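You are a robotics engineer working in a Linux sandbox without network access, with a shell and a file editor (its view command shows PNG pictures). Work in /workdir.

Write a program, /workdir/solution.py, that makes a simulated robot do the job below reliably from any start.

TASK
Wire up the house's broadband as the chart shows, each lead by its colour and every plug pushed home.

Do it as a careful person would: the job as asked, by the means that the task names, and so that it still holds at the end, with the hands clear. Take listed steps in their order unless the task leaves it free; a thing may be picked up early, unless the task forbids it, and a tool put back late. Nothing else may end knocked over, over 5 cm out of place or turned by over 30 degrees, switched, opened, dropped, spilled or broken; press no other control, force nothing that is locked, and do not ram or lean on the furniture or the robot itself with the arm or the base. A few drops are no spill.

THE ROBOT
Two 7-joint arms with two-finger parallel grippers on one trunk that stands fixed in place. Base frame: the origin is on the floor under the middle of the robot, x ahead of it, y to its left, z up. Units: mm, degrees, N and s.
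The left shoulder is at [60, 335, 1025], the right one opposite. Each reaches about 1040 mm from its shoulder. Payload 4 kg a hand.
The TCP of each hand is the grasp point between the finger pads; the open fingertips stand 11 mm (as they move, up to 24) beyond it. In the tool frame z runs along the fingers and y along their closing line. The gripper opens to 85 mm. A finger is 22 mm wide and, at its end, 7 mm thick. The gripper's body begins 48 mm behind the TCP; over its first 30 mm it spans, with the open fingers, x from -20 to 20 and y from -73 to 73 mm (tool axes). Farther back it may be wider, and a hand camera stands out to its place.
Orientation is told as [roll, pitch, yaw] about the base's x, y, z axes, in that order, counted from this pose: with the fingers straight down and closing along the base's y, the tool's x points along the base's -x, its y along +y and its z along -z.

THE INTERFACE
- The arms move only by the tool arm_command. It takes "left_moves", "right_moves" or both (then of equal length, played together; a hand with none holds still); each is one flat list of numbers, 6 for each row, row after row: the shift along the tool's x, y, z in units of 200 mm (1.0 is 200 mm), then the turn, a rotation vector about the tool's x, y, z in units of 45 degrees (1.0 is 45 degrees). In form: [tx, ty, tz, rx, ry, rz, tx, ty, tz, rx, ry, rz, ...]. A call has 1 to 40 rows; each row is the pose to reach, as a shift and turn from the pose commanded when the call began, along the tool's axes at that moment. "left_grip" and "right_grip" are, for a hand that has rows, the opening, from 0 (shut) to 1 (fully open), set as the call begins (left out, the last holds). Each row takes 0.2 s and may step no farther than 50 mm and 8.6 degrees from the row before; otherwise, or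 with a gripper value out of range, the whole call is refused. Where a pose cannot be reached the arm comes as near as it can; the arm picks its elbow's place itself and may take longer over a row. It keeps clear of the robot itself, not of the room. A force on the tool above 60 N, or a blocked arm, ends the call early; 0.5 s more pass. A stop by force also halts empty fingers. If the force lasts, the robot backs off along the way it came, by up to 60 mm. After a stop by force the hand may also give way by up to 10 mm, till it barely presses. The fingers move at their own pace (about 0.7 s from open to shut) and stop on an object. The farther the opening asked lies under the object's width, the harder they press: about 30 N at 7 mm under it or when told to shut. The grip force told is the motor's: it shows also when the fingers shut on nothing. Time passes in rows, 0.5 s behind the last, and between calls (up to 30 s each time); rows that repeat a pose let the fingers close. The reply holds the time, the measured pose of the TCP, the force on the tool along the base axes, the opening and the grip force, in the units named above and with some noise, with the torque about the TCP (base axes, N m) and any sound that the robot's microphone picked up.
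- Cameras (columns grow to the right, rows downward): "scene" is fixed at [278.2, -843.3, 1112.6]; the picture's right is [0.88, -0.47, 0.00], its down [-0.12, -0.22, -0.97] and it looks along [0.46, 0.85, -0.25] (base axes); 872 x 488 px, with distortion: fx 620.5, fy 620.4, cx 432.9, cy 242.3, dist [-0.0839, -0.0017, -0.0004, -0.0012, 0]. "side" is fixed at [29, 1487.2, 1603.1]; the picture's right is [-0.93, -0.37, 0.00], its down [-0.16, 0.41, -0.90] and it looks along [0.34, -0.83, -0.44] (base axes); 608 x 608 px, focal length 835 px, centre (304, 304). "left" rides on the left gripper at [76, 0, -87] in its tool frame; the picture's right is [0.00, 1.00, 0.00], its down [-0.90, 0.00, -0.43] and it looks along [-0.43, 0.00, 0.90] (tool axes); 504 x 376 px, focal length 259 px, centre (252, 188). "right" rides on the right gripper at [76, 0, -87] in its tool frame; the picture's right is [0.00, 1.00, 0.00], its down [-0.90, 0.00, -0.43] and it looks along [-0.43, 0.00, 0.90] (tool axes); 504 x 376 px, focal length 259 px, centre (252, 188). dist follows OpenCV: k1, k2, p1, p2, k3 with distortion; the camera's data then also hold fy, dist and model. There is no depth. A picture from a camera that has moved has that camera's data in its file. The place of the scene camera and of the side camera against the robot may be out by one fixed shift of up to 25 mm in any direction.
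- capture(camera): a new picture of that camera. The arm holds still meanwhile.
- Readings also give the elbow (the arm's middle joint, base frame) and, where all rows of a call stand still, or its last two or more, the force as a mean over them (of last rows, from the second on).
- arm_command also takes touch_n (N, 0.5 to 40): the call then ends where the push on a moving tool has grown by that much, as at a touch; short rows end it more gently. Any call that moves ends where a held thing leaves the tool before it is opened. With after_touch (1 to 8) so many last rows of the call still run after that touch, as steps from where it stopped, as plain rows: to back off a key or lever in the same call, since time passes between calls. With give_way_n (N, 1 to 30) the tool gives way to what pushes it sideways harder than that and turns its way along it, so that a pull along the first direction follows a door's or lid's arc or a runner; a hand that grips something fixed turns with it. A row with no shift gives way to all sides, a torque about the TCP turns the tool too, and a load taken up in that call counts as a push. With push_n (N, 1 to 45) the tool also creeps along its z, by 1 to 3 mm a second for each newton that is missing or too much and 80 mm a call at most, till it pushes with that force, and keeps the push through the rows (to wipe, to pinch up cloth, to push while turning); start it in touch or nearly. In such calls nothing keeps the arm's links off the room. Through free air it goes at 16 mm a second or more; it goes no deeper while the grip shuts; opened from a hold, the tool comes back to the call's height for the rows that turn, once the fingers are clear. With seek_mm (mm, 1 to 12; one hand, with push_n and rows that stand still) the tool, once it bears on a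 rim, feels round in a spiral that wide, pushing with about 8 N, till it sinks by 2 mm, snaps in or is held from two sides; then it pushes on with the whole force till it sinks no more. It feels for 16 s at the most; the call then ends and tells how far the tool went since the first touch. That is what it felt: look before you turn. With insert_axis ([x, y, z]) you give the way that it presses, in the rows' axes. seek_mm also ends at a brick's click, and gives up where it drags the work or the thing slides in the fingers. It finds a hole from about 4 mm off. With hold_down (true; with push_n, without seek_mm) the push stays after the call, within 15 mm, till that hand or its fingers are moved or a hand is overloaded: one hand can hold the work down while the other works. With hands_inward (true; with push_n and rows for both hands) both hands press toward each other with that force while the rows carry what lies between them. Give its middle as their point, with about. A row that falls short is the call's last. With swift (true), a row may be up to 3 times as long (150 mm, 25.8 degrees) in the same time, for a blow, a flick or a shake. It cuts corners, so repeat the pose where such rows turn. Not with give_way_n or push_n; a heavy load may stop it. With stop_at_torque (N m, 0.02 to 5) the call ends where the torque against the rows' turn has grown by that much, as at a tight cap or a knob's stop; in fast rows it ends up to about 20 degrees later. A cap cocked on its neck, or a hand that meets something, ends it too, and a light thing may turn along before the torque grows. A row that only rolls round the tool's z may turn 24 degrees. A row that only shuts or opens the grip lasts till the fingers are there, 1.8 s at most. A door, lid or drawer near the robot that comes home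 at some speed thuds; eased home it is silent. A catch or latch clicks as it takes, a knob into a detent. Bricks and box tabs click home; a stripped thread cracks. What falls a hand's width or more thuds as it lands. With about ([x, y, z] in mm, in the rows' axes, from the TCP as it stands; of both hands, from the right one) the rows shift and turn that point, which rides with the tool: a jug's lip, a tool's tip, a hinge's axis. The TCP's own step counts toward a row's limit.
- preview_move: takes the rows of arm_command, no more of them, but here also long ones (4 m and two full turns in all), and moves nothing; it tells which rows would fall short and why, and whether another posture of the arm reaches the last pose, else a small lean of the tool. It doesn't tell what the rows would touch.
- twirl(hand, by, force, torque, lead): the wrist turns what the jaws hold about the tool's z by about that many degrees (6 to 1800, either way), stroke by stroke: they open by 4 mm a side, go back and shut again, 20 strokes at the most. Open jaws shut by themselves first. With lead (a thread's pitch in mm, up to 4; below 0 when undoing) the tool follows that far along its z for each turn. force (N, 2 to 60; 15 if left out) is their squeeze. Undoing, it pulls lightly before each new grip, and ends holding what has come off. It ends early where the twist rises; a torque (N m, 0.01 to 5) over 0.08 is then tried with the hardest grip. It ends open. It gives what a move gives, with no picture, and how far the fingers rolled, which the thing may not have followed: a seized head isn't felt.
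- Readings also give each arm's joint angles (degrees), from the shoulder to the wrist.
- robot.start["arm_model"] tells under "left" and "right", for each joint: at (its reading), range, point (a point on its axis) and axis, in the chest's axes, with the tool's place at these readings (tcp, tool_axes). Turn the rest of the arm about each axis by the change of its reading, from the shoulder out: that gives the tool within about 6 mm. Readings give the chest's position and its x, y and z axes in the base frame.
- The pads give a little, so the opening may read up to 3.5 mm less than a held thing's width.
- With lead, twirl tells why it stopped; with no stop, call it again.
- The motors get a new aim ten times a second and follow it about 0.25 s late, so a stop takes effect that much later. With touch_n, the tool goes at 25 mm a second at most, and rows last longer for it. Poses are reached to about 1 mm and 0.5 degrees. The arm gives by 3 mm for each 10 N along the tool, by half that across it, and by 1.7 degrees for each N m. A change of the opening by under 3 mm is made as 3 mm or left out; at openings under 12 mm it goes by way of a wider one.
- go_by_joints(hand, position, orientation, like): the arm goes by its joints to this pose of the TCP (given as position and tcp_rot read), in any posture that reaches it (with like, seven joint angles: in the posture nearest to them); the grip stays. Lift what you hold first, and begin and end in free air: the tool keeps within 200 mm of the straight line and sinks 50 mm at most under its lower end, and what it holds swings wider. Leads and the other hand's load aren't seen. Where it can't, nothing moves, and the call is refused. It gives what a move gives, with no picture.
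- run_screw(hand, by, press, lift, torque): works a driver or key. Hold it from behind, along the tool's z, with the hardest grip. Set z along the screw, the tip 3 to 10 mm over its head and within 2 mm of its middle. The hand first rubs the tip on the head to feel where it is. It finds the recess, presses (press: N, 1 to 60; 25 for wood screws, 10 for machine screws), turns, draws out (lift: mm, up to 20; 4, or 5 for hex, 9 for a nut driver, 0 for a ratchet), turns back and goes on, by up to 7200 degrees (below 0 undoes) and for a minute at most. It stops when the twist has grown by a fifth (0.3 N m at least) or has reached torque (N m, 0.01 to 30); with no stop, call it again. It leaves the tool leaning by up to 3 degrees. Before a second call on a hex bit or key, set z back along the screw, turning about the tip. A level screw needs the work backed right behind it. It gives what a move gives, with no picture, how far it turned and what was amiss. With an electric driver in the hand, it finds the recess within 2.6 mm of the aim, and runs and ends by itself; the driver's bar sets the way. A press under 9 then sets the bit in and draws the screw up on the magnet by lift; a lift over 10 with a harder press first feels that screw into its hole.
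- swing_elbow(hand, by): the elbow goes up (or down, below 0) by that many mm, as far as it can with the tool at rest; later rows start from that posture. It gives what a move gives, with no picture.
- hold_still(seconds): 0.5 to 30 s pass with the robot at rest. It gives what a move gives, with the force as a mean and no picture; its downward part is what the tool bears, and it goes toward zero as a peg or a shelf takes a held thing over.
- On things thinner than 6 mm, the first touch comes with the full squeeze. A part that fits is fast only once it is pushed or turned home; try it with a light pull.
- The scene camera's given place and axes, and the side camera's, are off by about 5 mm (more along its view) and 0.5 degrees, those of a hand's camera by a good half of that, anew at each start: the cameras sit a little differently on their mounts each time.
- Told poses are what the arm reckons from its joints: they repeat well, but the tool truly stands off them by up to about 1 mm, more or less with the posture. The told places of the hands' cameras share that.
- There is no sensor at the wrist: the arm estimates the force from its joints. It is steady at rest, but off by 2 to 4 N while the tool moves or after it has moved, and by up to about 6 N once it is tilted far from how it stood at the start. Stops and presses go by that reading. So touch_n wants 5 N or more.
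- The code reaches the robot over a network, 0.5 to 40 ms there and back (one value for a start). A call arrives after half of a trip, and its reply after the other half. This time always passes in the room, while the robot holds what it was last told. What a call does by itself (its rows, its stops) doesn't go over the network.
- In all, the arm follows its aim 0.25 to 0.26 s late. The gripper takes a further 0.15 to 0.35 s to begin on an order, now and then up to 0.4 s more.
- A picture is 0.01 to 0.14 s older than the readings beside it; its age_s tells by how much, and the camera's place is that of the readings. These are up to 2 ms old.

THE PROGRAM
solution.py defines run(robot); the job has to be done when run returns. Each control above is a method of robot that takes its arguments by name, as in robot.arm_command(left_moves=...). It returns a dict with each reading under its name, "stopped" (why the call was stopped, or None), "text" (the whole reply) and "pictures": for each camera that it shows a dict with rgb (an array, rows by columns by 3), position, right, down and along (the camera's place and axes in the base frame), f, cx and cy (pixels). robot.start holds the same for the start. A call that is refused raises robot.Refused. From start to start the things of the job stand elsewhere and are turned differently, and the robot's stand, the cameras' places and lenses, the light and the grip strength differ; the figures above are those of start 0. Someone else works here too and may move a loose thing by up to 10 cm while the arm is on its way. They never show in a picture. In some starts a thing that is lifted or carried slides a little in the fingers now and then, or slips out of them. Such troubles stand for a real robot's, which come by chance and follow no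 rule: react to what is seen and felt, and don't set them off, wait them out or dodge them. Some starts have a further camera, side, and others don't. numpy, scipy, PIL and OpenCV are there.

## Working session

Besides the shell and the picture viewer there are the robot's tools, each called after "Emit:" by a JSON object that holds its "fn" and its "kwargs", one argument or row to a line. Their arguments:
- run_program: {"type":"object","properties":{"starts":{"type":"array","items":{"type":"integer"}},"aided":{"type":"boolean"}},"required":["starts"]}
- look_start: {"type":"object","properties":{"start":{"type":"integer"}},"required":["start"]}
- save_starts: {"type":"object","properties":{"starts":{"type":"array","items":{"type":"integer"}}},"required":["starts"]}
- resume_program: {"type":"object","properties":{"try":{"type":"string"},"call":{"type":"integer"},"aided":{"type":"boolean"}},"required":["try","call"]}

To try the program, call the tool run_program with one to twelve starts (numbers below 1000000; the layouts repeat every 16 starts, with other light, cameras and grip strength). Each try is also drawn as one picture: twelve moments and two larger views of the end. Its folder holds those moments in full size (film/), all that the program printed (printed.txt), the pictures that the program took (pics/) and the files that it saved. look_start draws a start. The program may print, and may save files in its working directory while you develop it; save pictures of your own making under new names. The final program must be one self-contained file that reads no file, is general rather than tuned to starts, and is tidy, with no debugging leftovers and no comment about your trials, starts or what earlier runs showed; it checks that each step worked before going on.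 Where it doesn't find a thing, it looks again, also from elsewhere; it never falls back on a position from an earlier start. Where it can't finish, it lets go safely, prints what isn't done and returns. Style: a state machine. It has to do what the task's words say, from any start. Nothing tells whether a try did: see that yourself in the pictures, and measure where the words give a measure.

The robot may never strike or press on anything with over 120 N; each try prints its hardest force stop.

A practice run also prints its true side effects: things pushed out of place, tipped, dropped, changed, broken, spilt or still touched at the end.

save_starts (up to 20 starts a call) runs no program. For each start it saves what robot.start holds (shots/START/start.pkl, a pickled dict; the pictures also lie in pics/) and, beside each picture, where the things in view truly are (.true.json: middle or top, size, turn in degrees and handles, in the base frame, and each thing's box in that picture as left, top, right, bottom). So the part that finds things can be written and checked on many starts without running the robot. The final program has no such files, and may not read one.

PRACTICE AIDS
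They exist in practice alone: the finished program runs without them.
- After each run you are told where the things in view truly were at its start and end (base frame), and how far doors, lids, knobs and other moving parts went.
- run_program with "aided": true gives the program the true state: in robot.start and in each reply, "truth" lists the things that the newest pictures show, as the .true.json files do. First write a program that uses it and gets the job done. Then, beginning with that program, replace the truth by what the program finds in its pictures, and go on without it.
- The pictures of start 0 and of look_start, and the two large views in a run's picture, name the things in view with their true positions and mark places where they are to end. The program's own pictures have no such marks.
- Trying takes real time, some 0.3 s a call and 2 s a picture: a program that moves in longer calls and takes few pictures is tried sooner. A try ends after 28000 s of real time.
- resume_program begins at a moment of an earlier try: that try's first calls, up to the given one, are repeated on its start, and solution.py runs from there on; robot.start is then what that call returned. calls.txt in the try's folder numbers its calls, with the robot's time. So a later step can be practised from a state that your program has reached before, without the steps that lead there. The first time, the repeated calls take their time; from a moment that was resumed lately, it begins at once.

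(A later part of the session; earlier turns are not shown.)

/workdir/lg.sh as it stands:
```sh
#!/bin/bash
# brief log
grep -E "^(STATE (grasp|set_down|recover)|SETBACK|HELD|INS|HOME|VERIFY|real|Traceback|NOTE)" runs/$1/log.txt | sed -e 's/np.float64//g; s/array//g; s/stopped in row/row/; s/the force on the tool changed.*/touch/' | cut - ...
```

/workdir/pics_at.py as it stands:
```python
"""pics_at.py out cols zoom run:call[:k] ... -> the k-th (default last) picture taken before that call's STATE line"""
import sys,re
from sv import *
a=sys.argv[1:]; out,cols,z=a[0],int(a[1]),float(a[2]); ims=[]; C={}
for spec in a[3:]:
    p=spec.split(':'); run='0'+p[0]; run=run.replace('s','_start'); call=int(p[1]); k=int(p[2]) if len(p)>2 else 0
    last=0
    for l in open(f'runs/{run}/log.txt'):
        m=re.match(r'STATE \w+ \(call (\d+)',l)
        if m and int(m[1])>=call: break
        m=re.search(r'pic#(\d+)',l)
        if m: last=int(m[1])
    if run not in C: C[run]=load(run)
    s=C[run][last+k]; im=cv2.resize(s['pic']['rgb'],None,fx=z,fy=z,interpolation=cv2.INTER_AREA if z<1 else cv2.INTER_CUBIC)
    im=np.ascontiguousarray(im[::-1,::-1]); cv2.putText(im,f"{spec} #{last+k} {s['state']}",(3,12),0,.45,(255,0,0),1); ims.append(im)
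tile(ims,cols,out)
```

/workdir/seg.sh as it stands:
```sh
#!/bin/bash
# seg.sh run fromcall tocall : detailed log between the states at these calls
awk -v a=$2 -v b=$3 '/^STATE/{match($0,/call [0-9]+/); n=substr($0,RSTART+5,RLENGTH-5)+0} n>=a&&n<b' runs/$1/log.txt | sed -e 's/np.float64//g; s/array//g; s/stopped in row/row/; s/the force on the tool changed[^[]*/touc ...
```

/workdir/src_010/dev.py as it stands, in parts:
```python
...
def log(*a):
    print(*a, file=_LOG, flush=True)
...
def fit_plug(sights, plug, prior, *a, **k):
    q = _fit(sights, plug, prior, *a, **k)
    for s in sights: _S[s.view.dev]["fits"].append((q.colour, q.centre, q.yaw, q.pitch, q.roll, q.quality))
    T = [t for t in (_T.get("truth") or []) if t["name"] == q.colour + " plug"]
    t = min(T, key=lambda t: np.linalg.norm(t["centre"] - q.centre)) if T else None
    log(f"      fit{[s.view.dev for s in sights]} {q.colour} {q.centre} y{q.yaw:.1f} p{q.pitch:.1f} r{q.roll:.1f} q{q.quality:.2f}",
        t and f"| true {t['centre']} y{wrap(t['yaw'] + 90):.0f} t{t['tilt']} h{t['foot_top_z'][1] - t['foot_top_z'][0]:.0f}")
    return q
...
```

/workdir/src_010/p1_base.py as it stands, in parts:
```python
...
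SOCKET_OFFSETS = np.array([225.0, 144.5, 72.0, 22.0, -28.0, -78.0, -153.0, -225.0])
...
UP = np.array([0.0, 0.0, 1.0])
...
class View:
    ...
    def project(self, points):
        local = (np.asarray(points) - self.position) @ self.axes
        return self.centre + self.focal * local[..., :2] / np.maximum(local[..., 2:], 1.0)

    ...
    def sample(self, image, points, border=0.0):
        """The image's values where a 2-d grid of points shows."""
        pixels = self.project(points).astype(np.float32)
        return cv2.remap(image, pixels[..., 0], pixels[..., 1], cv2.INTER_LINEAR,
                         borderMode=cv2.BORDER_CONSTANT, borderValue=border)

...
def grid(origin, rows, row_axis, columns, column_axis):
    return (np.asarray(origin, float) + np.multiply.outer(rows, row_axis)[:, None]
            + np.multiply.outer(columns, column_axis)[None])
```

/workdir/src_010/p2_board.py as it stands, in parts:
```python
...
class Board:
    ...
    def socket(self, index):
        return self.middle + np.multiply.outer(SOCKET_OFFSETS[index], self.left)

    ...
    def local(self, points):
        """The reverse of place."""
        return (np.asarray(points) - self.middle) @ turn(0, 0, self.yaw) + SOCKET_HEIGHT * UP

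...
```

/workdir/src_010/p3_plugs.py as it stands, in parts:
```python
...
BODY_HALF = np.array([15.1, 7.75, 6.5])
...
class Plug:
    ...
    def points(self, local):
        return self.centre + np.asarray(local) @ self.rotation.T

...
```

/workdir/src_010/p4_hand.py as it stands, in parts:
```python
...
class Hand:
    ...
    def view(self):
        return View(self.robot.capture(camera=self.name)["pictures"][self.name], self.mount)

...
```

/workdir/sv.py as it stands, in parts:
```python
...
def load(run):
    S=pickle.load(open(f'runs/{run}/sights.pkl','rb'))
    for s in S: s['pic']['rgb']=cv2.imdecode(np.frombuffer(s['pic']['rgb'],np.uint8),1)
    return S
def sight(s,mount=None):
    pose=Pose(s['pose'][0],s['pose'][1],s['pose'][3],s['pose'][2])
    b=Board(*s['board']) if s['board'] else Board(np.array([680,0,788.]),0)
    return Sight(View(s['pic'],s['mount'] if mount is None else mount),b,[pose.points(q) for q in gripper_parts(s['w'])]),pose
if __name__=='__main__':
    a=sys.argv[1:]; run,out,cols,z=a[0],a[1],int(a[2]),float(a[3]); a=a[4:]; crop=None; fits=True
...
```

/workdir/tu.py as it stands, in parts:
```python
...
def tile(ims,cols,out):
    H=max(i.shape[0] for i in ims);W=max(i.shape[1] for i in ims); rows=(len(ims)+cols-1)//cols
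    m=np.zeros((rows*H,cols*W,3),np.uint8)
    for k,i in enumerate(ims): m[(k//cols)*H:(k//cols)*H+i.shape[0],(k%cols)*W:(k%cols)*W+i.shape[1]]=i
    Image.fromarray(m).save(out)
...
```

```bash
cd /workdir && for s in 33 40; do echo == $s; ./lg.sh 010_start$s 120 | head -24; done; grep -h -E "^(INS|HOME|HELD) black" runs/010_*/log.txt | awk '{printf "%s | ", $0; if ($1=="HOME") print ""}' | sed -E 's/ +/ /g; s/black //g' | cut -c1-230
```

```text
== 33
STATE grasp (call 37) black s2 [786.4 391.2 746.3] y-13 p0 r0 hold0 hp-18 sw0 l0   t67
HELD black [-1.2  1.2 -0.9] -5.8 0.96
INS black 0 0 short 6.4 [-9.   0.5  0.1]
SETBACK the plug doesn't snap home
STATE recover (call 55)  t89
STATE set_down (call 57)  t92
STATE grasp (call 69) black s2 [625.1 322.  746.3] y4 p0 r0 hold0 hp-18 sw0 l0   t109
HELD black [-1.   1.  -0.7] -4.2 0.96
INS black 0 0 short 6.7 [-6.7  2.8  0.6]
HOME black short -1.1 [8.8 0.7 0.1]
STATE grasp (call 91) black s1 [637.4 422.2 748. ] y59 p6 r2 hold1 hp-10 sw0 l0   t138
HELD black [-0.7  1.3 -0.5] -6.4 0.95
INS black 0 0 short 5.9 [-10.2   0.5   2. ]
HOME black short -1.9 [ 8.   0.9 -0.2]
STATE grasp (call 121) yellow s3 [630.6 365.9 749.2] y-41 p-7 r-13 hold3 hp-14 sw0 l0   t176
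STATE set_down (call 124)  t182
STATE grasp (call 136) yellow s3 [594.8 331.7 746.3] y-8 p-0 r-0 hold0 hp-18 sw0 l0   t200
HELD yellow [-0.5  1.  -0.4] -0.6 0.95
INS yellow 0 0 short 7.0 [-4.3  2.1  1.6]
HOME yellow short 0.1 [7.2 0.7 0.5]
STATE grasp (call 161) yellow s0 [597.4 293.2 746.3] y45 p-0 r-0 hold0 hp-18 sw0 l0   t230
HELD yellow [0.3 1.1 0.2] -0.5 0.94
INS yellow 0 0 short 7.9 [-7.6 -0.3  1.3]
HOME yellow short -1.1 [6.  0.4 0.5]
== 40
STATE grasp (call 37) black s2 [809.4 331.9 747.9] y32 p5 r12 hold0 hp-10 sw0 l0   t72
HELD black [-0.2 -0.  -0.2] -4.6 0.97
INS black 0 0 short 9.1 [-14.2   3.3   4.6]
INS black 0 2 short 7.5 [-8.9  1.4 -0.1]
SETBACK the plug doesn't snap home
STATE recover (call 57)  t96
STATE set_down (call 59)  t99
STATE grasp (call 71) black s2 [622.1 249.2 744.7] y15 p-0 r0 hold1 hp-18 sw0 l0   t116
HELD black [-0.6  0.1 -0.5] -2.9 0.98
INS black 0 0 short 6.6 [-9.4  2.6  2.4]
SETBACK the plug doesn't snap home
STATE recover (call 87)  t134
STATE set_down (call 89)  t138
STATE grasp (call 101) black s2 [620.7 140.2 744.7] y2 p-0 r0 hold0 hp-18 sw0 l0   t155
HELD black [-0.4 -0.2 -0.3] -2.5 0.97
INS black 0 0 short 6.8 [-7.2  1.3  3.5]
HOME black short -0.5 [ 6.4 -0.9 -0.3]
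STATE grasp (call 125) black s1 [614.2 251.4 744.7] y41 p0 r-0 hold0 hp-18 sw0 l0   t183
HELD black [-0.7 -0.2 -0.5] -2.8 0.97
INS black 0 0 short 6.1 [-5.1  0.9  2.2]
HOME black short -0.9 [6.1 0.6 0. ]
STATE grasp (call 147) yellow s3 [800.5 440.7 744.7] y-17 p0 r-0 hold0 hp-18 sw-0 l0   t210
HELD yellow [-0.4 -0.  -0.3] 1.6 0.92
INS yellow 0 0 short 8.9 [-7.5  2.2  1. ]
HELD [-1. -0.5 -0.8] -3.0 0.97 | INS 0 0 short 7.6 [-10.7 2.9 1.5] | INS 0 2 short 7.2 [-7.9 1.3 -0.3] | HOME short -1.0 [ 9.3 -0.2 2. ] | 
HELD [-0.8 -0.3 -0.6] -1.5 0.97 | INS 0 0 short 7.5 [-9.8 3.5 2.3] | HOME short 0.2 [ 7.2 -0.8 -0.9] | 
HELD [-1.2 1.2 -0.9] -5.8 0.96 | INS 0 0 short 6.4 [-9. 0.5 0.1] | HELD [-1. 1. -0.7] -4.2 0.96 | INS 0 0 short 6.7 [-6.7 2.8 0.6] | HOME short -1.1 [8.8 0.7 0.1] | 
HELD [-0.7 1.3 -0.5] -6.4 0.95 | INS 0 0 short 5.9 [-10.2 0.5 2. ] | HOME short -1.9 [ 8. 0.9 -0.2] | 
HELD [-0.7 0.4 -0.5] -1.7 0.97 | INS 0 0 short 7.4 [-9.4 1.2 4.3] | HOME short -0.5 [ 6.3 0.2 -0.9] | 
HELD [-0.6 0.3 -0.4] -2.4 0.97 | INS 0 0 short 7.0 [-9.9 1.9 3. ] | HOME short -0.9 [ 8.9 1.6 -0.5] | 
HELD [-0.9 0.3 -0.7] -3.6 0.97 | INS 0 0 short 7.6 [-10.9 2.3 4.8] | INS 0 2 short 6.5 [-6.6 2.4 0.7] | HOME short -0.6 [9.1 0.2 1.8] | 
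HELD [-0.4 0.1 -0.3] -3.3 0.97 | INS 0 0 short 5.2 [-6.4 0.5 2.5] | HOME short -0.9 [5.9 0. 0.3] | 
HELD [-2.4 1.1 -1.7] -4.5 0.95 | HELD [-1.9 1.2 -1.3] -7.6 0.96 | INS 0 0 short 5.6 [-9.5 2.9 3.9] | HOME short -0.5 [6.6 0.1 0.3] | 
HELD [-2. 0.8 -1.4] -4.6 0.97 | INS 0 0 short 5.3 [-6.6 -2.3 0. ] | HOME short -0.7 [6.2 1.3 1.8] | 
HELD [-0.6 0.3 -0.4] -1.9 0.97 | INS 0 0 short 5.1 [-6.4 2.3 2.8] | HOME short -0.7 [6. 0.1 0.1] | 
HELD [-0.8 0. -0.6] -2.8 0.97 | INS 0 0 short 7.2 [-6. 1.5 4.8] | HOME short -0.8 [ 9.2 0.6 -0.2] | 
HELD [-0.6 0.3 -0.4] -2.4 0.97 | INS 0 0 short 7.6 [-8.8 1.7 2.7] | INS 0 2 short 6.1 [-9.2 2.1 0.7] | HELD [-0.9 0.4 -0.6] -3.7 0.97 | INS 0 0 short 4.5 [-5.5 1.1 2.1] | HOME short -0.6 [3.7 0.1 0. ] | 
HELD [-1.1 0.4 -0.8] -4.0 0.97 | INS 0 0 short 9.8 [-15.8 3. 4. ] | INS 0 2 short 5.8 [-9.9 1.6 3.1] | HOME short 2.7 [3.7 0.7 0.2] | 
HELD [-0.2 -0. -0.2] -4.6 0.97 | INS 0 0 short 9.1 [-14.2 3.3 4.6] | INS 0 2 short 7.5 [-8.9 1.4 -0.1] | HELD [-0.6 0.1 -0.5] -2.9 0.98 | INS 0 0 short 6.6 [-9.4 2.6 2.4] | HELD [-0.4 -0.2 -0.3] -2.5 0.97 | INS 0 0 short 6.8 [-7.2
HELD [-0.7 -0.2 -0.5] -2.8 0.97 | INS 0 0 short 6.1 [-5.1 0.9 2.2] | HOME short -0.9 [6.1 0.6 0. ] | 
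HELD [-0.9 0.6 -0.6] -1.4 0.97 | INS 0 0 short 5.4 [-7. 2.3 3.5] | HOME short 0.6 [ 5. -0.4 -0.6] | 
HELD [-0.8 0.6 -0.6] -2.6 0.97 | INS 0 0 short 7.1 [-10.1 2.8 2.9] | HOME short -0.9 [ 8.8 0.7 -0.5] | 
HELD [-0.9 -0.1 -0.6] -3.3 0.92 | INS 0 0 short 5.1 [-5.7 -0.4 1.1] | HOME short -0.6 [6.3 2. 1. ] | 
HELD [-0.5 0.2 -0.4] -1.6 0.97 | INS 0 0 short 5.7 [-9.2 0.6 2.3] | HOME short -1.0 [ 9.7 1.3 -0.2] | 
HELD [-1.3 0.4 -1. ] -3.1 0.98 | INS 0 0 short 5.2 [-7.3 1.9 3. ] | HOME short -0.2 [6.9 0.8 0.1] | 
HELD [-0.9 -0.1 -0.7] -2.7 0.97 | INS 0 0 short 4.7 [-7.1 2.5 4.1] | HOME short 0.4 [4.5 0.4 0. ] | 
HELD [-0.9 -0.3 -0.7] -2.7 0.97 | INS 0 0 short 4.3 [-6.2 1.1 2.3] | HOME short -0.6 [ 3.3 -0.6 -0.4] | 
HELD [-0.9 -0.5 -0.7] -2.5 0.98 | INS 0 0 short 5.0 [-8.6 2.5 1.8] | HOME short -0.2 [ 4. 0. -0.5] | 
```

```bash
cd /workdir && grep -h heard runs/010_*/log.txt | grep -o "\['.*" | sort | uniq -c; for s in 42 41 38; do echo == $s; grep -E "^(STATE (inspect|grasp|set_down|find)|SETBACK|HELD)" runs/010_start$s/log.txt | sed -E 's/ +/ /g; s/STATE //' | awk -v s=$s '{print}' | grep -E "$( [ $s = 42 ] && echo 'green|SETBACK|set_down|find' || ([ $s = 41 ] && echo 'black|yellow|SETBACK|set_down' || echo 'yellow|green|SETBACK|set_down'))" | cut -c1-120; done
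```

```text
     96 ['heard: snap']
== 42
inspect (call 175) green s5 [ 880.9 -250.3 747. ] y-20 p1 r-1 hold0 hp-23 sw24 l0 t245
grasp (call 179) green s5 [ 881.4 -249.7 746.6] y-23 p0 r0 hold0 hp-23 sw24 l0 t250
HELD green [-1. 0.2 -0.7] 1.2 0.88
inspect (call 198) green s6 [ 692.5 -245.5 746.9] y-42 p0 r-3 hold0 hp19 sw-12 l12 t276
SETBACK the plug is no longer where it was seen
inspect (call 206) green s6 [536.5 -64.2 747.8] y71 p-4 r3 hold0 hp-23 sw0 l0 t289
SETBACK the plug is no longer where it was seen
find_cable (call 214) t300
grasp (call 216) green s6 [ 661.6 -207.1 746.4] y-10 p0 r0 hold4 hp-10 sw0 l0 t305
set_down (call 219) t310
inspect (call 227) green s6 [ 649.3 -263.9 747.5] y-58 p1 r6 hold0 hp-14 sw12 l0 t327
grasp (call 231) green s6 [ 649.9 -265.6 746.6] y-59 p0 r0 hold0 hp-18 sw12 l0 t331
SETBACK the right hand stopped 6 mm off its aim
inspect (call 239) green s6 [ 649. -264.1 747.3] y-58 p1 r5 hold1 hp-18 sw12 l0 t345
grasp (call 243) green s6 [ 649.9 -265.2 746.6] y-59 p0 r0 hold1 hp-18 sw12 l0 t350
HELD green [-0.3 0.1 -0.2] 1.6 0.83
== 41
inspect (call 35) black s2 [715.3 327.7 745.7] y-37 p-0 r-0 hold0 hp-18 sw0 l0 t69
grasp (call 39) black s2 [713.4 330.2 745.8] y-37 p0 r-0 hold0 hp-18 sw0 l0 t74
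HELD black [-0.9 0.6 -0.6] -1.4 0.97
inspect (call 57) black s1 [739.8 309.2 745.7] y24 p0 r-1 hold1 hp3 sw-0 l-12 t99
grasp (call 61) black s1 [740.8 309.8 745.8] y24 p-0 r-0 hold0 hp-14 sw-24 l-12 t104
SETBACK the fingers shut to 0.0 mm, which isn't the plug's width
inspect (call 70) black s1 [741.7 309.1 745.8] y23 p0 r-2 hold1 hp3 sw-0 l-12 t118
grasp (call 74) black s1 [742.4 309.2 745.8] y23 p-0 r-0 hold1 hp3 sw0 l-12 t124
set_down (call 78) t130
inspect (call 87) black s1 [647.5 205.6 745.9] y6 p1 r-4 hold0 hp-18 sw0 l0 t145
grasp (call 91) black s1 [646.8 205. 745.8] y7 p0 r-0 hold0 hp-18 sw0 l0 t150
HELD black [-0.8 0.6 -0.6] -2.6 0.97
inspect (call 113) yellow s3 [576.3 167.7 746.5] y11 p-1 r-5 hold0 hp-18 sw0 l0 t175
grasp (call 117) yellow s3 [570.8 167.4 758.5] y12 p-3 r-3 hold2 hp-14 sw0 l0 t180
HELD yellow [5.9 1.2 4.2] 15.7 0.93
SETBACK the plug has slid in the fingers
set_down (call 122) t188
inspect (call 130) yellow s3 [642.5 241.9 746.3] y29 p1 r3 hold0 hp-18 sw0 l0 t201
grasp (call 134) yellow s3 [641. 241.3 748. ] y28 p0 r-22 hold1 hp-18 sw0 l-24 t207
HELD yellow [1. 0.6 0.7] 0.9 0.96
inspect (call 155) yellow s0 [522. 310.4 747.1] y77 p2 r-9 hold0 hp-14 sw0 l0 t232
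grasp (call 159) yellow s0 [521.2 311.4 746.4] y79 p4 r0 hold0 hp-14 sw0 l0 t237
HELD yellow [0.5 0.2 0.4] -1.1 0.89
== 38
inspect (call 79) yellow s3 [894.9 259.8 745.3] y30 p1 r0 hold0 hp-28 sw-24 l0 t133
grasp (call 83) yellow s3 [895.4 260. 745.1] y34 p-0 r-0 hold0 hp-28 sw-24 l-6 t139
SETBACK the left hand stopped 3 mm off its aim
inspect (call 91) yellow s3 [861.5 308.1 745.4] y31 p1 r1 hold0 hp-18 sw0 l-6 move t154
grasp (call 95) yellow s3 [862.1 307.9 745.1] y34 p-0 r0 hold0 hp-18 sw0 l-6 move t160
set_down (call 99) t167
inspect (call 107) yellow s3 [707.8 270.6 745.3] y2 p0 r-1 hold0 hp-18 sw0 l-6 t182
grasp (call 111) yellow s3 [706.2 270.9 748.1] y4 p-4 r7 hold0 hp-23 sw0 l-6 t186
HELD yellow [0.5 0.6 0.4] 1.4 0.96
inspect (call 133) yellow s0 [569.1 198.8 745.2] y39 p1 r-0 hold0 hp-18 sw0 l0 t215
grasp (call 137) yellow s0 [569. 199.2 745.1] y39 p-0 r0 hold0 hp-18 sw0 l0 t221
HELD yellow [-0.1 0.2 -0.1] 0.3 0.91
inspect (call 158) green s5 [ 729.4 -379.8 746.3] y4 p1 r-0 hold0 hp-18 sw0 l0 t250
grasp (call 162) green s5 [ 728.8 -379.7 746.1] y4 p0 r-0 hold0 hp-18 sw0 l0 t255
HELD green [ 0.1 -0.5 0. ] 1.8 0.86
inspect (call 180) green s6 [ 690.2 -431.3 747. ] y-53 p0 r9 hold0 hp-18 sw0 l0 t279
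grasp (call 184) green s6 [ 691. -431.9 746.1] y-53 p-0 r0 hold2 hp-10 sw0 l0 t284
HELD green [ 0.6 -0.3 0.5] 6.4 0.85
SETBACK the plug has slid in the fingers
set_down (call 189) t295
inspect (call 197) green s6 [ 633.4 -258.8 746.6] y-15 p1 r-2 hold0 hp-18 sw0 l0 t306
grasp (call 201) green s6 [ 633.2 -259.1 746.1] y-14 p0 r0 hold0 hp-18 sw0 l0 t310
HELD green [-0.1 -0.2 -0.1] 3.1 0.81
```

```bash
cd /workdir && python3 pics_at.py view/a.png 4 0.8 10s42:198:-1 10s42:198:1 10s42:206:1 10s42:216 10s41:57:-1 10s41:61 10s41:117:-1 10s41:117 10s38:184:-1 10s38:184 10s38:83:-1 10s38:83; ./seg.sh 010_start41 57 66 170;  ./seg.sh 010_start41 113 122 170
```

```text
STATE plan (call 57) t99
STATE inspect (call 57) black s1 [739.8 309.2 745.7] y24 p0 r-1 hold1 hp3 sw-0 l-12 t99
 [102.0] l n8 [735.5 305.9 850.6] y49.2 p-12.1 l0.1 F[-0.4 -0.8 -1.4] w35.5 
 fit[21] black [739.9 308.2 747.4] y23.7 p-2.9 r8.3 q0.84 None
 [103.8] l n5 [737.8 312.7 813.2] y23.5 p3.0 l-12.2 F[ 0.1 -0.7 0.3] w24.8 
 fit[21, 22] black [741.1 309.5 745.2] y24.0 p-1.9 r9.8 q0.82 None
 fit[22] black [740.8 309.8 745.8] y23.9 p-0.0 r-0.0 q0.93 None
STATE grasp (call 61) black s1 [740.8 309.8 745.8] y24 p-0 r-0 hold0 hp-14 sw-24 l-12 t104
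 [106.2] l n4 [734.4 314.9 815.4] y-0.0 p-13.9 l-11.9 F[ 0.1 0.2 -1.3] w35.5 
 [108.5] l n9 [734.1 314. 771.2] y-0.1 p-14.0 l-11.9 F[ 0. -0.2 -1.1] w35.5 {'touch_n': 6} 
 [110.0] l n2 [735.3 313.3 777. ] y-0.1 p-14.2 l-12.1 F[-1.5 -0.9 6.4] w0.0 
SETBACK the fingers shut to 0.0 mm, which isn't the plug's width
STATE recover (call 64) t110
 [111.8] l n2 [735.2 313.6 776.8] y-0.2 p-14.1 l-12.2 F[-0.9 -1. -2.1] w26.0 
 [113.3] l n5 [734.9 313.1 869.1] y-0.1 p-13.8 l-12.0 F[-0.9 -0.9 -0.5] w26.0 
STATE plan (call 113) t175
STATE inspect (call 113) yellow s3 [576.3 167.7 746.5] y11 p-1 r-5 hold0 hp-18 sw0 l0 t175
 [178.6] l n9 [563.8 159.6 848.6] y36.1 p-18.3 l0.0 F[-1.3 0. -0.2] w36.0 
 fit[34] yellow [575.7 171.1 750.3] y10.5 p-8.6 r-9.5 q0.95 None
 [180.1] l n4 [563.4 169.4 814.7] y10.6 p-27.9 l0.2 F[-1.6 -0.3 -0.2] w36.0 
 fit[34, 35] yellow [570.8 167.4 758.5] y11.8 p-3.5 r-2.6 q0.95 None
STATE grasp (call 117) yellow s3 [570.8 167.4 758.5] y12 p-3 r-3 hold2 hp-14 sw0 l0 t180
 [181.2] l n2 [564.2 165.7 823. ] y11.9 p-13.9 l-0.1 F[-1.2 -0.1 -0.4] w25.2 
 [183.5] l n9 [564.3 165.8 778.8] y11.9 p-14.0 l-0.2 F[-0.1 0.5 -0.4] w25.2 {'touch_n': 6} 
 [185.0] l n2 [564.2 165.9 779. ] y11.9 p-14.0 l-0.2 F[-0.5 0.3 -0.7] w15.2 
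STATE carry (call 120) t185
 [187.9] l n12 [621.8 22.4 795.7] y-0.2 p-10.1 l0.4 F[-0.9 -0.9 0.6] w15.2 
 fit[36] yellow [622.1 23.7 769.7] y-0.2 p16.1 r-0.0 q0.93 None
HELD yellow [5.9 1.2 4.2] 15.7 0.93
SETBACK the plug has slid in the fingers
```

View /workdir/view/a.png

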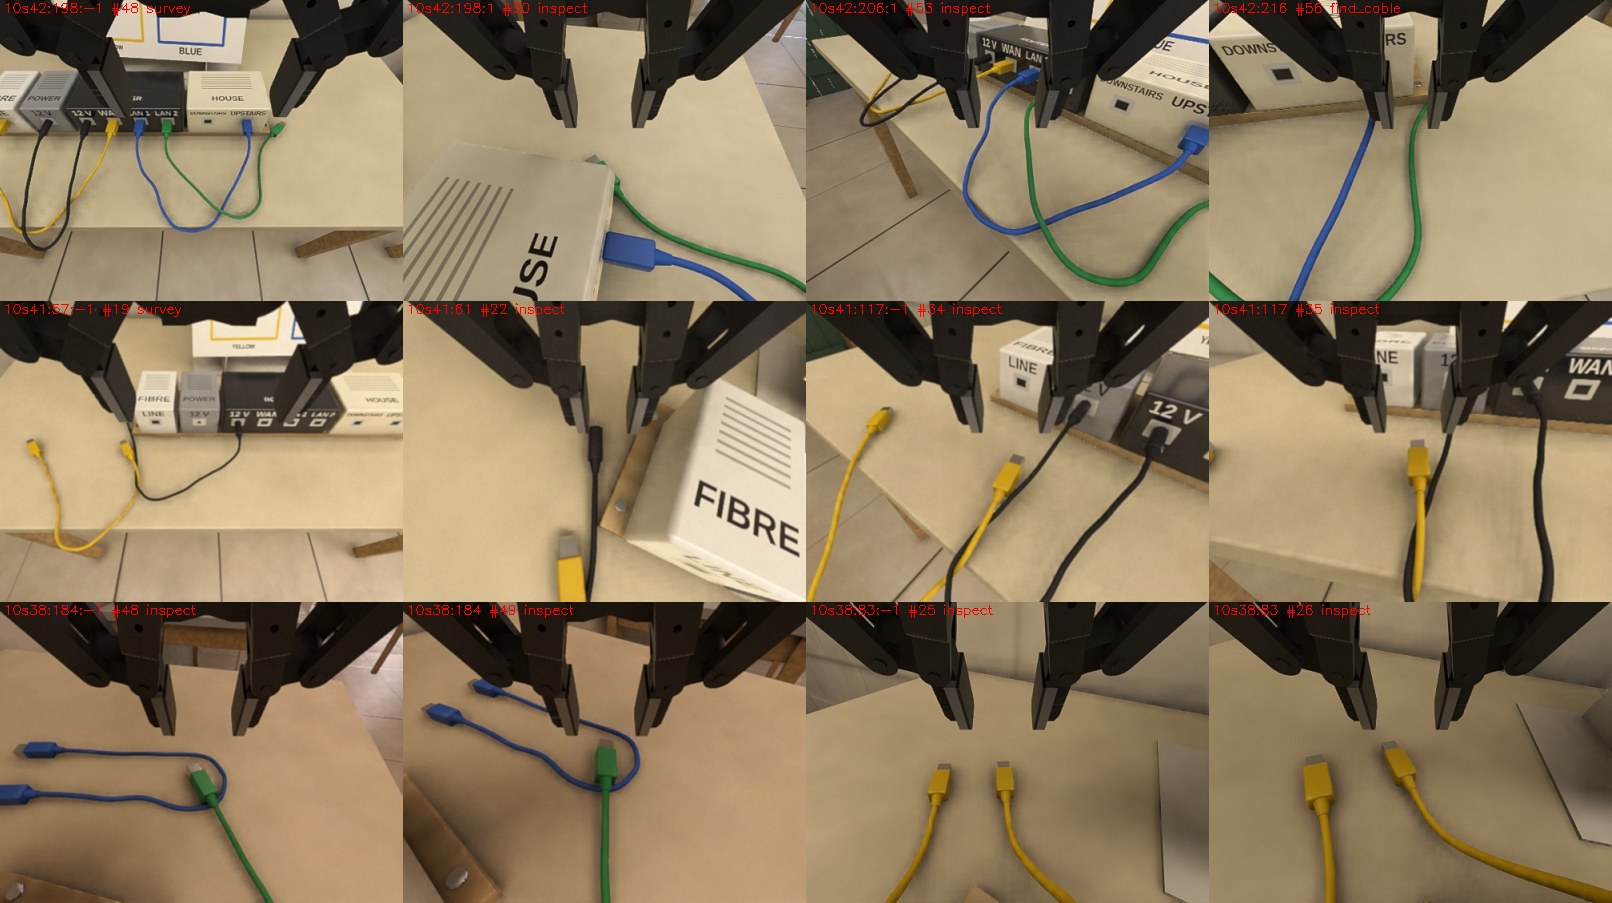

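```bash
cd /workdir && cat > t_seat.py <<'EOF'
from sv import *
import sys
np.set_printoptions(suppress=True,precision=1,linewidth=200)
def seatfit(si,colour,sock):
    b=si.board; p=Plug(colour,b.socket(sock)-BODY_HALF[0]*b.inward,b.yaw)
    def prior(q): 
        d=b.local(q.points([BODY_HALF[0],0,0]))
        return [(d[1]-SOCKET_OFFSETS[sock])/2,(d[2]-48)/0.1,q.pitch/0.5,q.roll/0.1]
    q=fit_plug([si],p,prior,rounds=((5,1.),(3.5,.4))); return q,b.local(q.centre)
if __name__=='__main__':
  S=load('010_start35'); ims=[]
  for i,s in enumerate(S):
    if s['hand']=='right' and i>=42:
        si,_=sight(s); px=si.view.project(si.board.socket(6)-15*si.board.inward)
        if 30<px[0]<470 and 30<px[1]<350 and not si.fingers[int(px[1]),int(px[0])]:
            q,l=seatfit(si,'green',6); d=np.linalg.norm(si.view.position-q.centre)
            if d<260:
                print(i,s['state'],l,round(q.yaw,1),round(q.quality,2),round(d))
                im=si.view.sample(si.view.rgb,grid(si.board.socket(6)+6.5*UP,np.arange(15,-65,-.25),si.board.inward,np.arange(25,-25,-.25),si.board.left)).copy()
                cv2.putText(im,f"{i} {s['state']}",(3,12),0,.45,(255,0,0),1); ims.append(im)
  tile(ims,7,'view/a.png')
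EOF
python3 t_seat.py
```

```text
42 carry [ -14.4 -152.9   48. ] 0.4 0.01 156
50 inspect [ -15.6 -152.9   48. ] -1.1 0.95 157
60 inspect [ -14.9 -153.6   48. ] 1.3 0.97 169
64 inspect [ -15.3 -152.9   48. ] -1.4 0.96 253
67 find_cable [ -15.  -152.9   48. ] -1.0 0.97 199
70 find_cable [ -15.9 -152.8   48. ] -1.3 0.96 178
73 inspect [ -15.9 -153.1   48. ] -0.8 0.96 159
77 inspect [ -16.2 -152.4   48. ] -3.7 0.95 172
81 inspect [ -16.2 -154.3   48. ] 2.4 0.96 202
84 verify [ -16.8 -154.6   48. ] 2.6 0.94 232
85 verify [ -15.9 -154.8   48. ] 2.8 0.96 218
86 verify [ -16.1 -154.7   48. ] 2.8 0.96 253
87 verify [ -16.4 -153.8   48. ] 3.3 0.95 229
```

View /workdir/view/a.png

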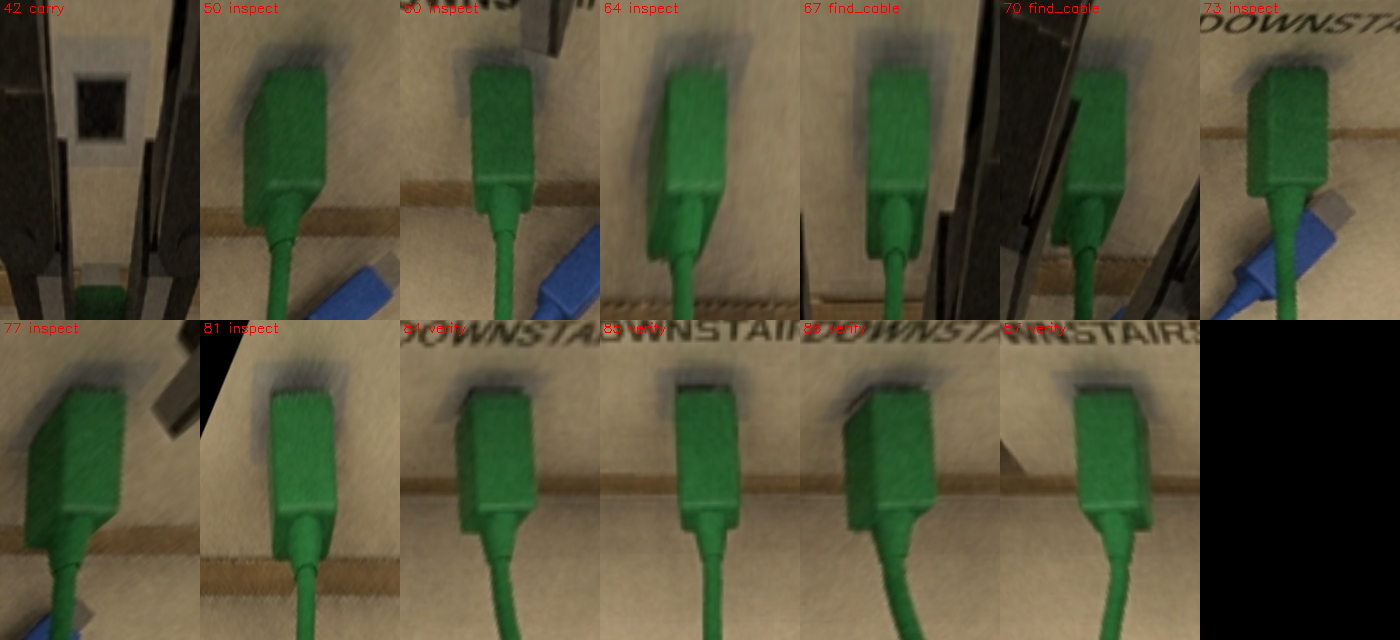

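```bash
cd /workdir && cat > t_ins.py <<'EOF'
import re,glob,sys
import numpy as np
for run in sys.argv[1:]:
    L=open(f'runs/{run}/log.txt').read().split('\n'); print('==',run)
    i=0; cur=None
    for k,l in enumerate(L):
        if l.startswith('STATE insert'): cur=[]
        elif cur is not None:
            m=re.match(r'\s+\[[\d.]+\] \w n(\d+) \[([^\]]+)\].*F\[([^\]]+)\]',l)
            if m: cur.append((int(m[1]),np.array(m[2].split(),float),np.array(m[3].split(),float),'snap' in l))
            if l.startswith('HOME'):
                col=l.split()[1]; short=float(l.split()[3]); x=cur[-1][1][0]; j=max(n for n,c in enumerate(cur) if c[0]==5)
                print(col[:3],' '.join(f"{short+x-c[1][0]:.1f}/{-c[2][0]:.0f}{'*'*c[3]}" for c in cur[j:])); cur=None
            if l.startswith('SETBACK'): cur=None
EOF
python3 t_ins.py 010_start39 010_start43 010_start35 010_start40 010_start34; python3 - <<'EOF'
import pickle
S=pickle.load(open('/workdir/runs/009_start16/sights.pkl','rb'))
print([t for t in S[-1]['truth']][:3])
EOF
```

```text
== 010_start39
bla 4.5/6 3.0/10 -0.6/10*
bla 5.8/10 2.7/10*
yel 9.1/9 8.3/13 7.4/17 3.5/16*
yel 7.1/8 6.1/13 5.1/18 1.9/18 0.2/20*
gre 7.8/8 7.7/16 7.0/20 6.1/23 4.7/25 3.8/29 1.6/30 -0.3/35*
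gre 7.9/8 5.0/9 4.3/14 3.1/17 -0.4/16*
blu 7.0/3 5.5/7 4.0/10 0.4/11*
blu 6.4/4 4.3/5 3.1/9 1.2/12 -2.4/11*
== 010_start43
bla 5.2/8 4.5/11 3.6/14 -0.2/12*
bla 4.7/8 3.5/11 0.4/10*
yel 6.6/3 5.8/7 4.7/11 3.6/16 -0.3/14*
yel 5.7/5 4.8/8 4.4/12 0.3/9*
gre 6.0/7 4.9/10 3.3/12 0.8/13 -0.8/16*
gre 5.8/5 4.7/9 3.6/13 1.6/15 -1.2/15*
blu 6.5/4 5.3/8 3.5/11 0.9/14*
blu 7.2/9 4.6/9 3.9/14 2.7/18 -1.4/15*
== 010_start35
bla 6.5/9 5.4/12 4.4/16 1.6/18 -0.6/20*
bla 5.2/9 4.2/12 1.3/14 -0.9/14*
yel 8.2/10 5.3/11 5.0/14 3.8/20 -0.8/17*
yel 8.5/10 5.7/11 4.8/15 4.0/19 1.0/18 -0.9/21*
gre 6.6/6 5.1/10 3.9/11 1.7/14 -0.6/15*
gre 6.0/4 4.9/8 3.3/11 0.6/11*
blu 6.8/4 5.3/7 4.2/9 2.4/12 -1.1/12*
blu 8.3/5 5.2/5 4.2/10 3.2/14 -0.8/15*
== 010_start40
bla 6.8/9 4.1/11 3.6/16 -0.5/13*
bla 6.1/7 4.6/11 3.6/16 -0.9/14*
yel 8.9/8 6.0/10 5.4/13 4.7/17 1.4/16*
yel 8.0/8 5.6/10 4.5/15 3.9/19 1.4/20 -0.5/21*
gre 6.6/6 5.2/11 4.4/14 2.9/17 0.4/18*
gre 7.9/9 4.9/10 4.1/15 3.3/18 3.2/24 -1.5/22*
blu 6.3/7 5.0/9 3.3/13 0.4/14*
blu 6.4/6 4.8/9 3.5/13 0.5/12 -1.0/15*
== 010_start34
bla 7.4/10 4.7/11 3.5/16 -0.5/14*
bla 7.0/11 6.9/15 3.6/15 1.1/17 -0.9/17*
yel 6.6/4 6.1/8 5.1/12 3.7/15 0.0/14*
yel 6.2/2 5.0/7 4.0/10 -0.5/8*
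gre 7.0/5 5.1/9 3.8/12 3.5/18 0.8/19 -1.2/20*
gre 8.4/8 5.5/8 4.5/15 3.5/19 3.3/24 -0.9/22*
blu 5.8/5 4.5/8 3.2/10 0.2/11*
blu 5.9/4 4.3/8 3.0/11 0.2/10*
[{'name': 'yellow lead', 'centre': [558.0, 124.0, 764.0], 'corners': [[502.0, 99.0, 743.0], [642.0, 23.0, 788.0], [642.0, 225.0, 787.0], [501.0, 154.0, 743.0]], 'top_z': 788.0}, {'name': 'yellow plug', 'centre': [666.0, 225.0, 788.0], 'size': [16.0, 13.0, 53.0], 'yaw': -90.0, 'tilt': 91, 'foot_top_z': [780.0, 795.0]}, {'name': 'yellow plug', 'centre': [666.0, 23.0, 788.0], 'size': [16.0, 13.0, 53.0], 'yaw': -91.0, 'tilt': 90, 'foot_top_z': [781.0, 795.0]}]
```

```bash
cd /workdir
cat > t_seat2.py <<'EOF'
from t_seat import *
W={0:'yellow',3:'yellow',1:'black',2:'black',4:'blue',7:'blue',5:'green',6:'green'}
for run in sorted(glob.glob('runs/010_*'))+sorted(glob.glob('runs/009_*')):
    S=load(run[5:]); L=[l.split() for l in open(run+'/log.txt') if l.startswith('VERIFY')]
    V=[s for s in S if s['state']=='verify']; out={}
    for s,l in zip(V,L):
        si,_=sight(s); k=int(l[2]); q,d=seatfit(si,W[k],k)
        t=[t for t in (s['truth'] or []) if 'plug' in t['name'] and np.linalg.norm(t['centre']-q.centre)<12]
        out[k]=f"{d[0]+15.1:+.1f}/{q.yaw-si.board.yaw:+.0f}/{q.quality*100:.0f}"+(f"({t[0]['centre'][0]%10:.0f})" if t else '')
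    print(run[5:8],run[-2:],' '.join(out.get(k,'-').ljust(14) for k in range(8)))
EOF
python3 t_seat2.py
```

```text
010 32 +0.8/+0/94     -0.0/-0/89     +0.5/-1/88     +0.1/-1/89     +0.6/+1/91     +0.8/+0/91     +0.8/-0/96     +0.5/-0/95    
010 33 +0.6/+0/93     +1.1/-0/87     +0.9/-0/86     +0.5/-1/87     +1.1/+1/91     +0.4/-0/93     +0.4/-0/96     +1.3/-1/96    
010 34 +0.8/+0/93     +1.2/+1/89     +0.9/-0/89     +0.3/-1/90     -0.0/+1/92     +1.0/+0/93     +1.0/-0/96     +0.3/-1/95    
010 35 -0.3/+0/93     +0.7/+0/87     +0.4/-1/87     +0.1/-1/89     +1.0/+0/91     +0.4/+0/91     -0.8/+3/96     +0.7/-0/96    
010 37 +0.2/+0/92     +1.2/+1/87     +0.7/-1/88     -0.3/-1/89     +0.8/+1/91     +0.3/-0/93     +0.5/-0/94     +1.3/-0/96    
010 38 +0.2/+1/93     +0.9/+1/88     +0.8/-0/88     +0.5/-0/90     +0.8/+0/91     +0.6/+0/92     +1.4/+0/94     +1.5/-0/96    
010 39 -0.2/+0/93     -0.6/+0/89     +0.9/+0/89     +0.7/-1/89     +0.4/+0/91     +0.5/+0/93     +0.9/-0/96     +0.5/-0/96    
010 40 +0.4/+0/93     +1.5/+0/88     +0.9/-0/89     -0.2/-0/90     -0.0/+1/92     +0.3/+0/91     +0.9/-0/92     +1.1/-0/96    
010 41 -0.7/+0/91     +1.6/+0/86     +1.0/-0/86     -0.2/-1/89     -0.0/+0/91     +0.3/-0/92     +0.4/+0/96     +0.6/-0/96    
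010 42 -0.0/+0/93     +1.0/+0/89     +0.1/+1/88     +0.3/-1/89     +0.8/+1/92     +0.1/+1/92     +0.7/+0/95     +0.7/-1/96    
010 43 +0.3/+0/93     +0.3/+1/89     +1.2/-0/89     +0.3/-0/89     +0.4/+1/92     +0.7/+0/93     +0.8/-0/96     +1.2/-1/96    
010 47 +0.4/+1/93     +2.1/+1/89     +1.2/-0/89     -0.5/-1/91     +0.5/+1/92     +0.9/+0/93     +0.3/-0/96     +0.4/-0/96    
009 16 +0.4/+0/92(6)  +0.5/+0/89(5)  -1.0/-1/89(3)  -0.1/-1/88(6)  +0.7/+0/91(6)  +0.0/+1/92(6)  +0.5/-0/96(6)  +1.1/-0/96(6) 
009 17 +0.3/+0/93(7)  +0.2/+0/88(4)  +1.3/-0/89(5)  +0.1/-0/89(6)  +0.7/+1/91(6)  +0.4/+0/94(6)  +0.6/-0/96(6)  +0.6/-0/96(6) 
009 19 +0.1/+0/93(7)  +0.2/+0/88(4)  +0.6/-0/89(4)  +0.1/-1/89(6)  +0.3/+0/92(6)  +0.1/-0/91(6)  +0.0/-3/94(6)  +1.0/-0/96(6) 
009 20 -0.1/+1/90(6)  +0.7/-0/87(5)  +1.1/-1/89(4)  -0.2/-3/88(6)  +0.7/+1/90(6)  +0.8/+0/93(6)  +1.1/-0/95(6)  +0.8/-1/96(6) 
009 21 +0.4/+0/93(7)  +0.7/-0/89(5)  -0.2/-0/88(5)  -0.6/-1/90(6)  +0.9/+1/91(6)  +1.0/+0/92(6)  +1.2/-0/96(6)  +0.0/-0/96(6) 
009 22 -              +1.6/+1/89(5)  +0.6/-0/88(5)  -              +0.2/+1/91(6)  -0.2/+0/93(6)  +0.1/-0/95(6)  +0.4/-0/96(6) 
009 23 -              +0.8/+0/88(5)  +0.6/-1/87(5)  +0.3/-1/90(6)  +0.3/+1/90(6)  +0.2/+0/90(6)  +0.7/-0/96(6)  +1.0/-0/95(6) 
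009 25 +0.0/+2/92(6)  -              -              +0.0/-1/90(6)  +0.3/+1/92(6)  +0.2/+0/92(6)  +1.1/-0/96(6)  +0.5/-2/96(6) 
009 26 -0.1/+1/91(7)  +1.8/+0/86(5)  +1.1/+0/88(5)  +0.2/-1/88(6)  +0.2/+1/93(6)  +0.3/+0/92(6)  +1.0/-0/93(6)  +0.9/-1/96(6) 
009 28 -0.0/+0/93(6)  +0.5/+0/88(5)  -0.7/-0/89(3)  -0.1/-1/90(6)  +0.4/+1/92(6)  +0.6/+0/93(6)  +0.2/+0/96(6)  +1.0/-0/96(6) 
009 29 +0.6/+1/92(6)  +0.5/+1/89(4)  +0.6/+0/89(4)  -0.9/-1/89(6)  +0.9/+1/91(6)  +0.1/+0/93(6)  +0.3/+0/93(6)  +0.2/-0/97(6) 
009 30 +0.1/+1/92(6)  +1.5/+1/88(5)  -0.4/-1/90(3)  +0.4/-1/89(6)  +0.8/+1/93(6)  -0.1/+0/94(6)  +0.7/+0/95(6)  +0.9/+0/96(6) 
```

```bash
cd /workdir && cat > t_hp.py <<'EOF'
import re,glob,numpy as np
rows=[]
for f in sorted(glob.glob('runs/009_*/log.txt')):
    L=open(f).read().split('\n')
    for k,l in enumerate(L):
        if l.startswith('HELD'):
            m=re.search(r'fit\[\d+\] (\w+) \[([^\]]+)\] y(\S+) p(\S+) .*true \[([^\]]+)\] y(\S+) t(\d+)',L[k-1])
            d=re.search(r'HELD \w+ \[([^\]]+)\] (\S+)',l)
            if m:
                c=np.array(m[2].split(),float); t=np.array(m[5].split(','),float); p=float(m[4]); dp=float(d[2]); sh=np.array(d[1].split(),float)
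                rows.append((m[1],f[14:16] if 0 else f.split('/')[1][-2:],p-dp,p,int(m[7])-90,dp,sh,t-c))
np.set_printoptions(precision=1,suppress=True)
for r in rows:
    if r[0]=='black': print(r[1],f"expected {r[2]:.1f} fit {r[3]:.1f} true {r[4]} | true-exp {r[4]-r[2]:.1f} fit-exp {r[5]}",r[6],r[7])
for c in ('yellow','green','blue'):
    R=[r for r in rows if r[0]==c and abs(r[5])<7]; print(c,'true-exp',np.mean([r[4]-r[2] for r in R]).round(1),np.std([r[4]-r[2] for r in R]).round(1),'fit-true',np.mean([r[3]-r[4] for r in R]).round(1),np.std([r[3]-r[4] for r in R]).round(1),np.mean([r[7] for r in R],0))
EOF
python3 t_hp.py
```

```text
16 expected 8.4 fit 7.8 true -7 | true-exp -15.4 fit-exp -0.6 [0.8 0.1 0.5] [ 0.5 -0.7 -0.4]
16 expected 8.3 fit 7.7 true -8 | true-exp -16.3 fit-exp -0.6 [-0.3 -0.  -0.2] [-0.5 -0.2  1.3]
17 expected 7.9 fit 7.3 true -8 | true-exp -15.9 fit-exp -0.6 [-0.1  0.3 -0.1] [-0.5  1.   0.5]
17 expected 6.9 fit 6.5 true -7 | true-exp -13.9 fit-exp -0.4 [ 0.1 -0.1  0. ] [-0.3  0.8 -0.5]
19 expected 7.3 fit 6.7 true -7 | true-exp -14.3 fit-exp -0.6 [-0.5  0.8 -0.4] [-1.2 -1.2  0.1]
19 expected 7.8 fit 7.2 true -8 | true-exp -15.8 fit-exp -0.6 [-0.2  0.9 -0.1] [-1.1 -1.4  0.3]
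20 expected 8.1 fit 7.4 true -8 | true-exp -16.1 fit-exp -0.7 [-0.8  0.8 -0.5] [-1.7 -1.1  0.4]
20 expected 8.0 fit 7.7 true -8 | true-exp -16.0 fit-exp -0.3 [-0.7  0.5 -0.5] [-1.4 -0.1  0. ]
21 expected 8.0 fit 5.4 true -8 | true-exp -16.0 fit-exp -2.6 [-1.4  1.  -0.9] [ 0.8 -0.8  1.2]
21 expected 4.6 fit 3.6 true -4 | true-exp -8.6 fit-exp -1.0 [-2.3  0.7 -1.5] [-0.7 -0.8  2.9]
21 expected 8.1 fit 4.9 true -7 | true-exp -15.1 fit-exp -3.2 [0.4 1.1 0.3] [ 0.1 -0.5  1.7]
22 expected 8.1 fit 7.4 true -8 | true-exp -16.1 fit-exp -0.7 [-0.9  0.6 -0.6] [-1.4  0.6  1.9]
22 expected 8.0 fit 7.5 true -8 | true-exp -16.0 fit-exp -0.5 [-0.4 -0.2 -0.3] [-2.   0.4  0.9]
23 expected 7.5 fit 7.1 true -7 | true-exp -14.5 fit-exp -0.4 [-0.   0.8 -0. ] [-1.2 -0.3  0.4]
23 expected 7.9 fit 7.6 true -8 | true-exp -15.9 fit-exp -0.3 [0.2 0.5 0.1] [-1.2  0.2  0.1]
26 expected 7.8 fit 7.6 true -8 | true-exp -15.8 fit-exp -0.2 [-0.5  0.1 -0.3] [ 0.2 -0.5  0.1]
26 expected 7.6 fit 7.4 true -7 | true-exp -14.6 fit-exp -0.2 [-0.6  0.1 -0.4] [-0.1  0.2  0.4]
28 expected 7.3 fit 6.7 true -7 | true-exp -14.3 fit-exp -0.6 [-0.2  0.2 -0.2] [-0.6 -0.7  1.1]
28 expected 8.1 fit 7.6 true -8 | true-exp -16.1 fit-exp -0.5 [-0.1 -0.3 -0.1] [-0.6  0.1  0.9]
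29 expected 7.6 fit 6.9 true -6 | true-exp -13.6 fit-exp -0.7 [0.4 0.5 0.3] [-0.3 -1.3 -0.5]
29 expected 8.7 fit 8.1 true -8 | true-exp -16.7 fit-exp -0.6 [-0.7  0.5 -0.5] [-1.5 -1.   0.7]
30 expected 3.0 fit 2.6 true -3 | true-exp -6.0 fit-exp -0.4 [-0.7 -0.2 -0.5] [1.  0.3 0.3]
30 expected 8.0 fit 7.5 true -8 | true-exp -16.0 fit-exp -0.5 [-0.7 -0.1 -0.5] [0.2 0.4 1.9]
yellow true-exp -18.3 10.9 fit-true 18.2 11.4 [ 1.9 -0.2  0.8]
green true-exp -16.2 8.0 fit-true 16.7 8.8 [1.  0.3 0.3]
blue true-exp -20.4 13.1 fit-true 20.5 14.0 [1.4 0.2 0.2]
```

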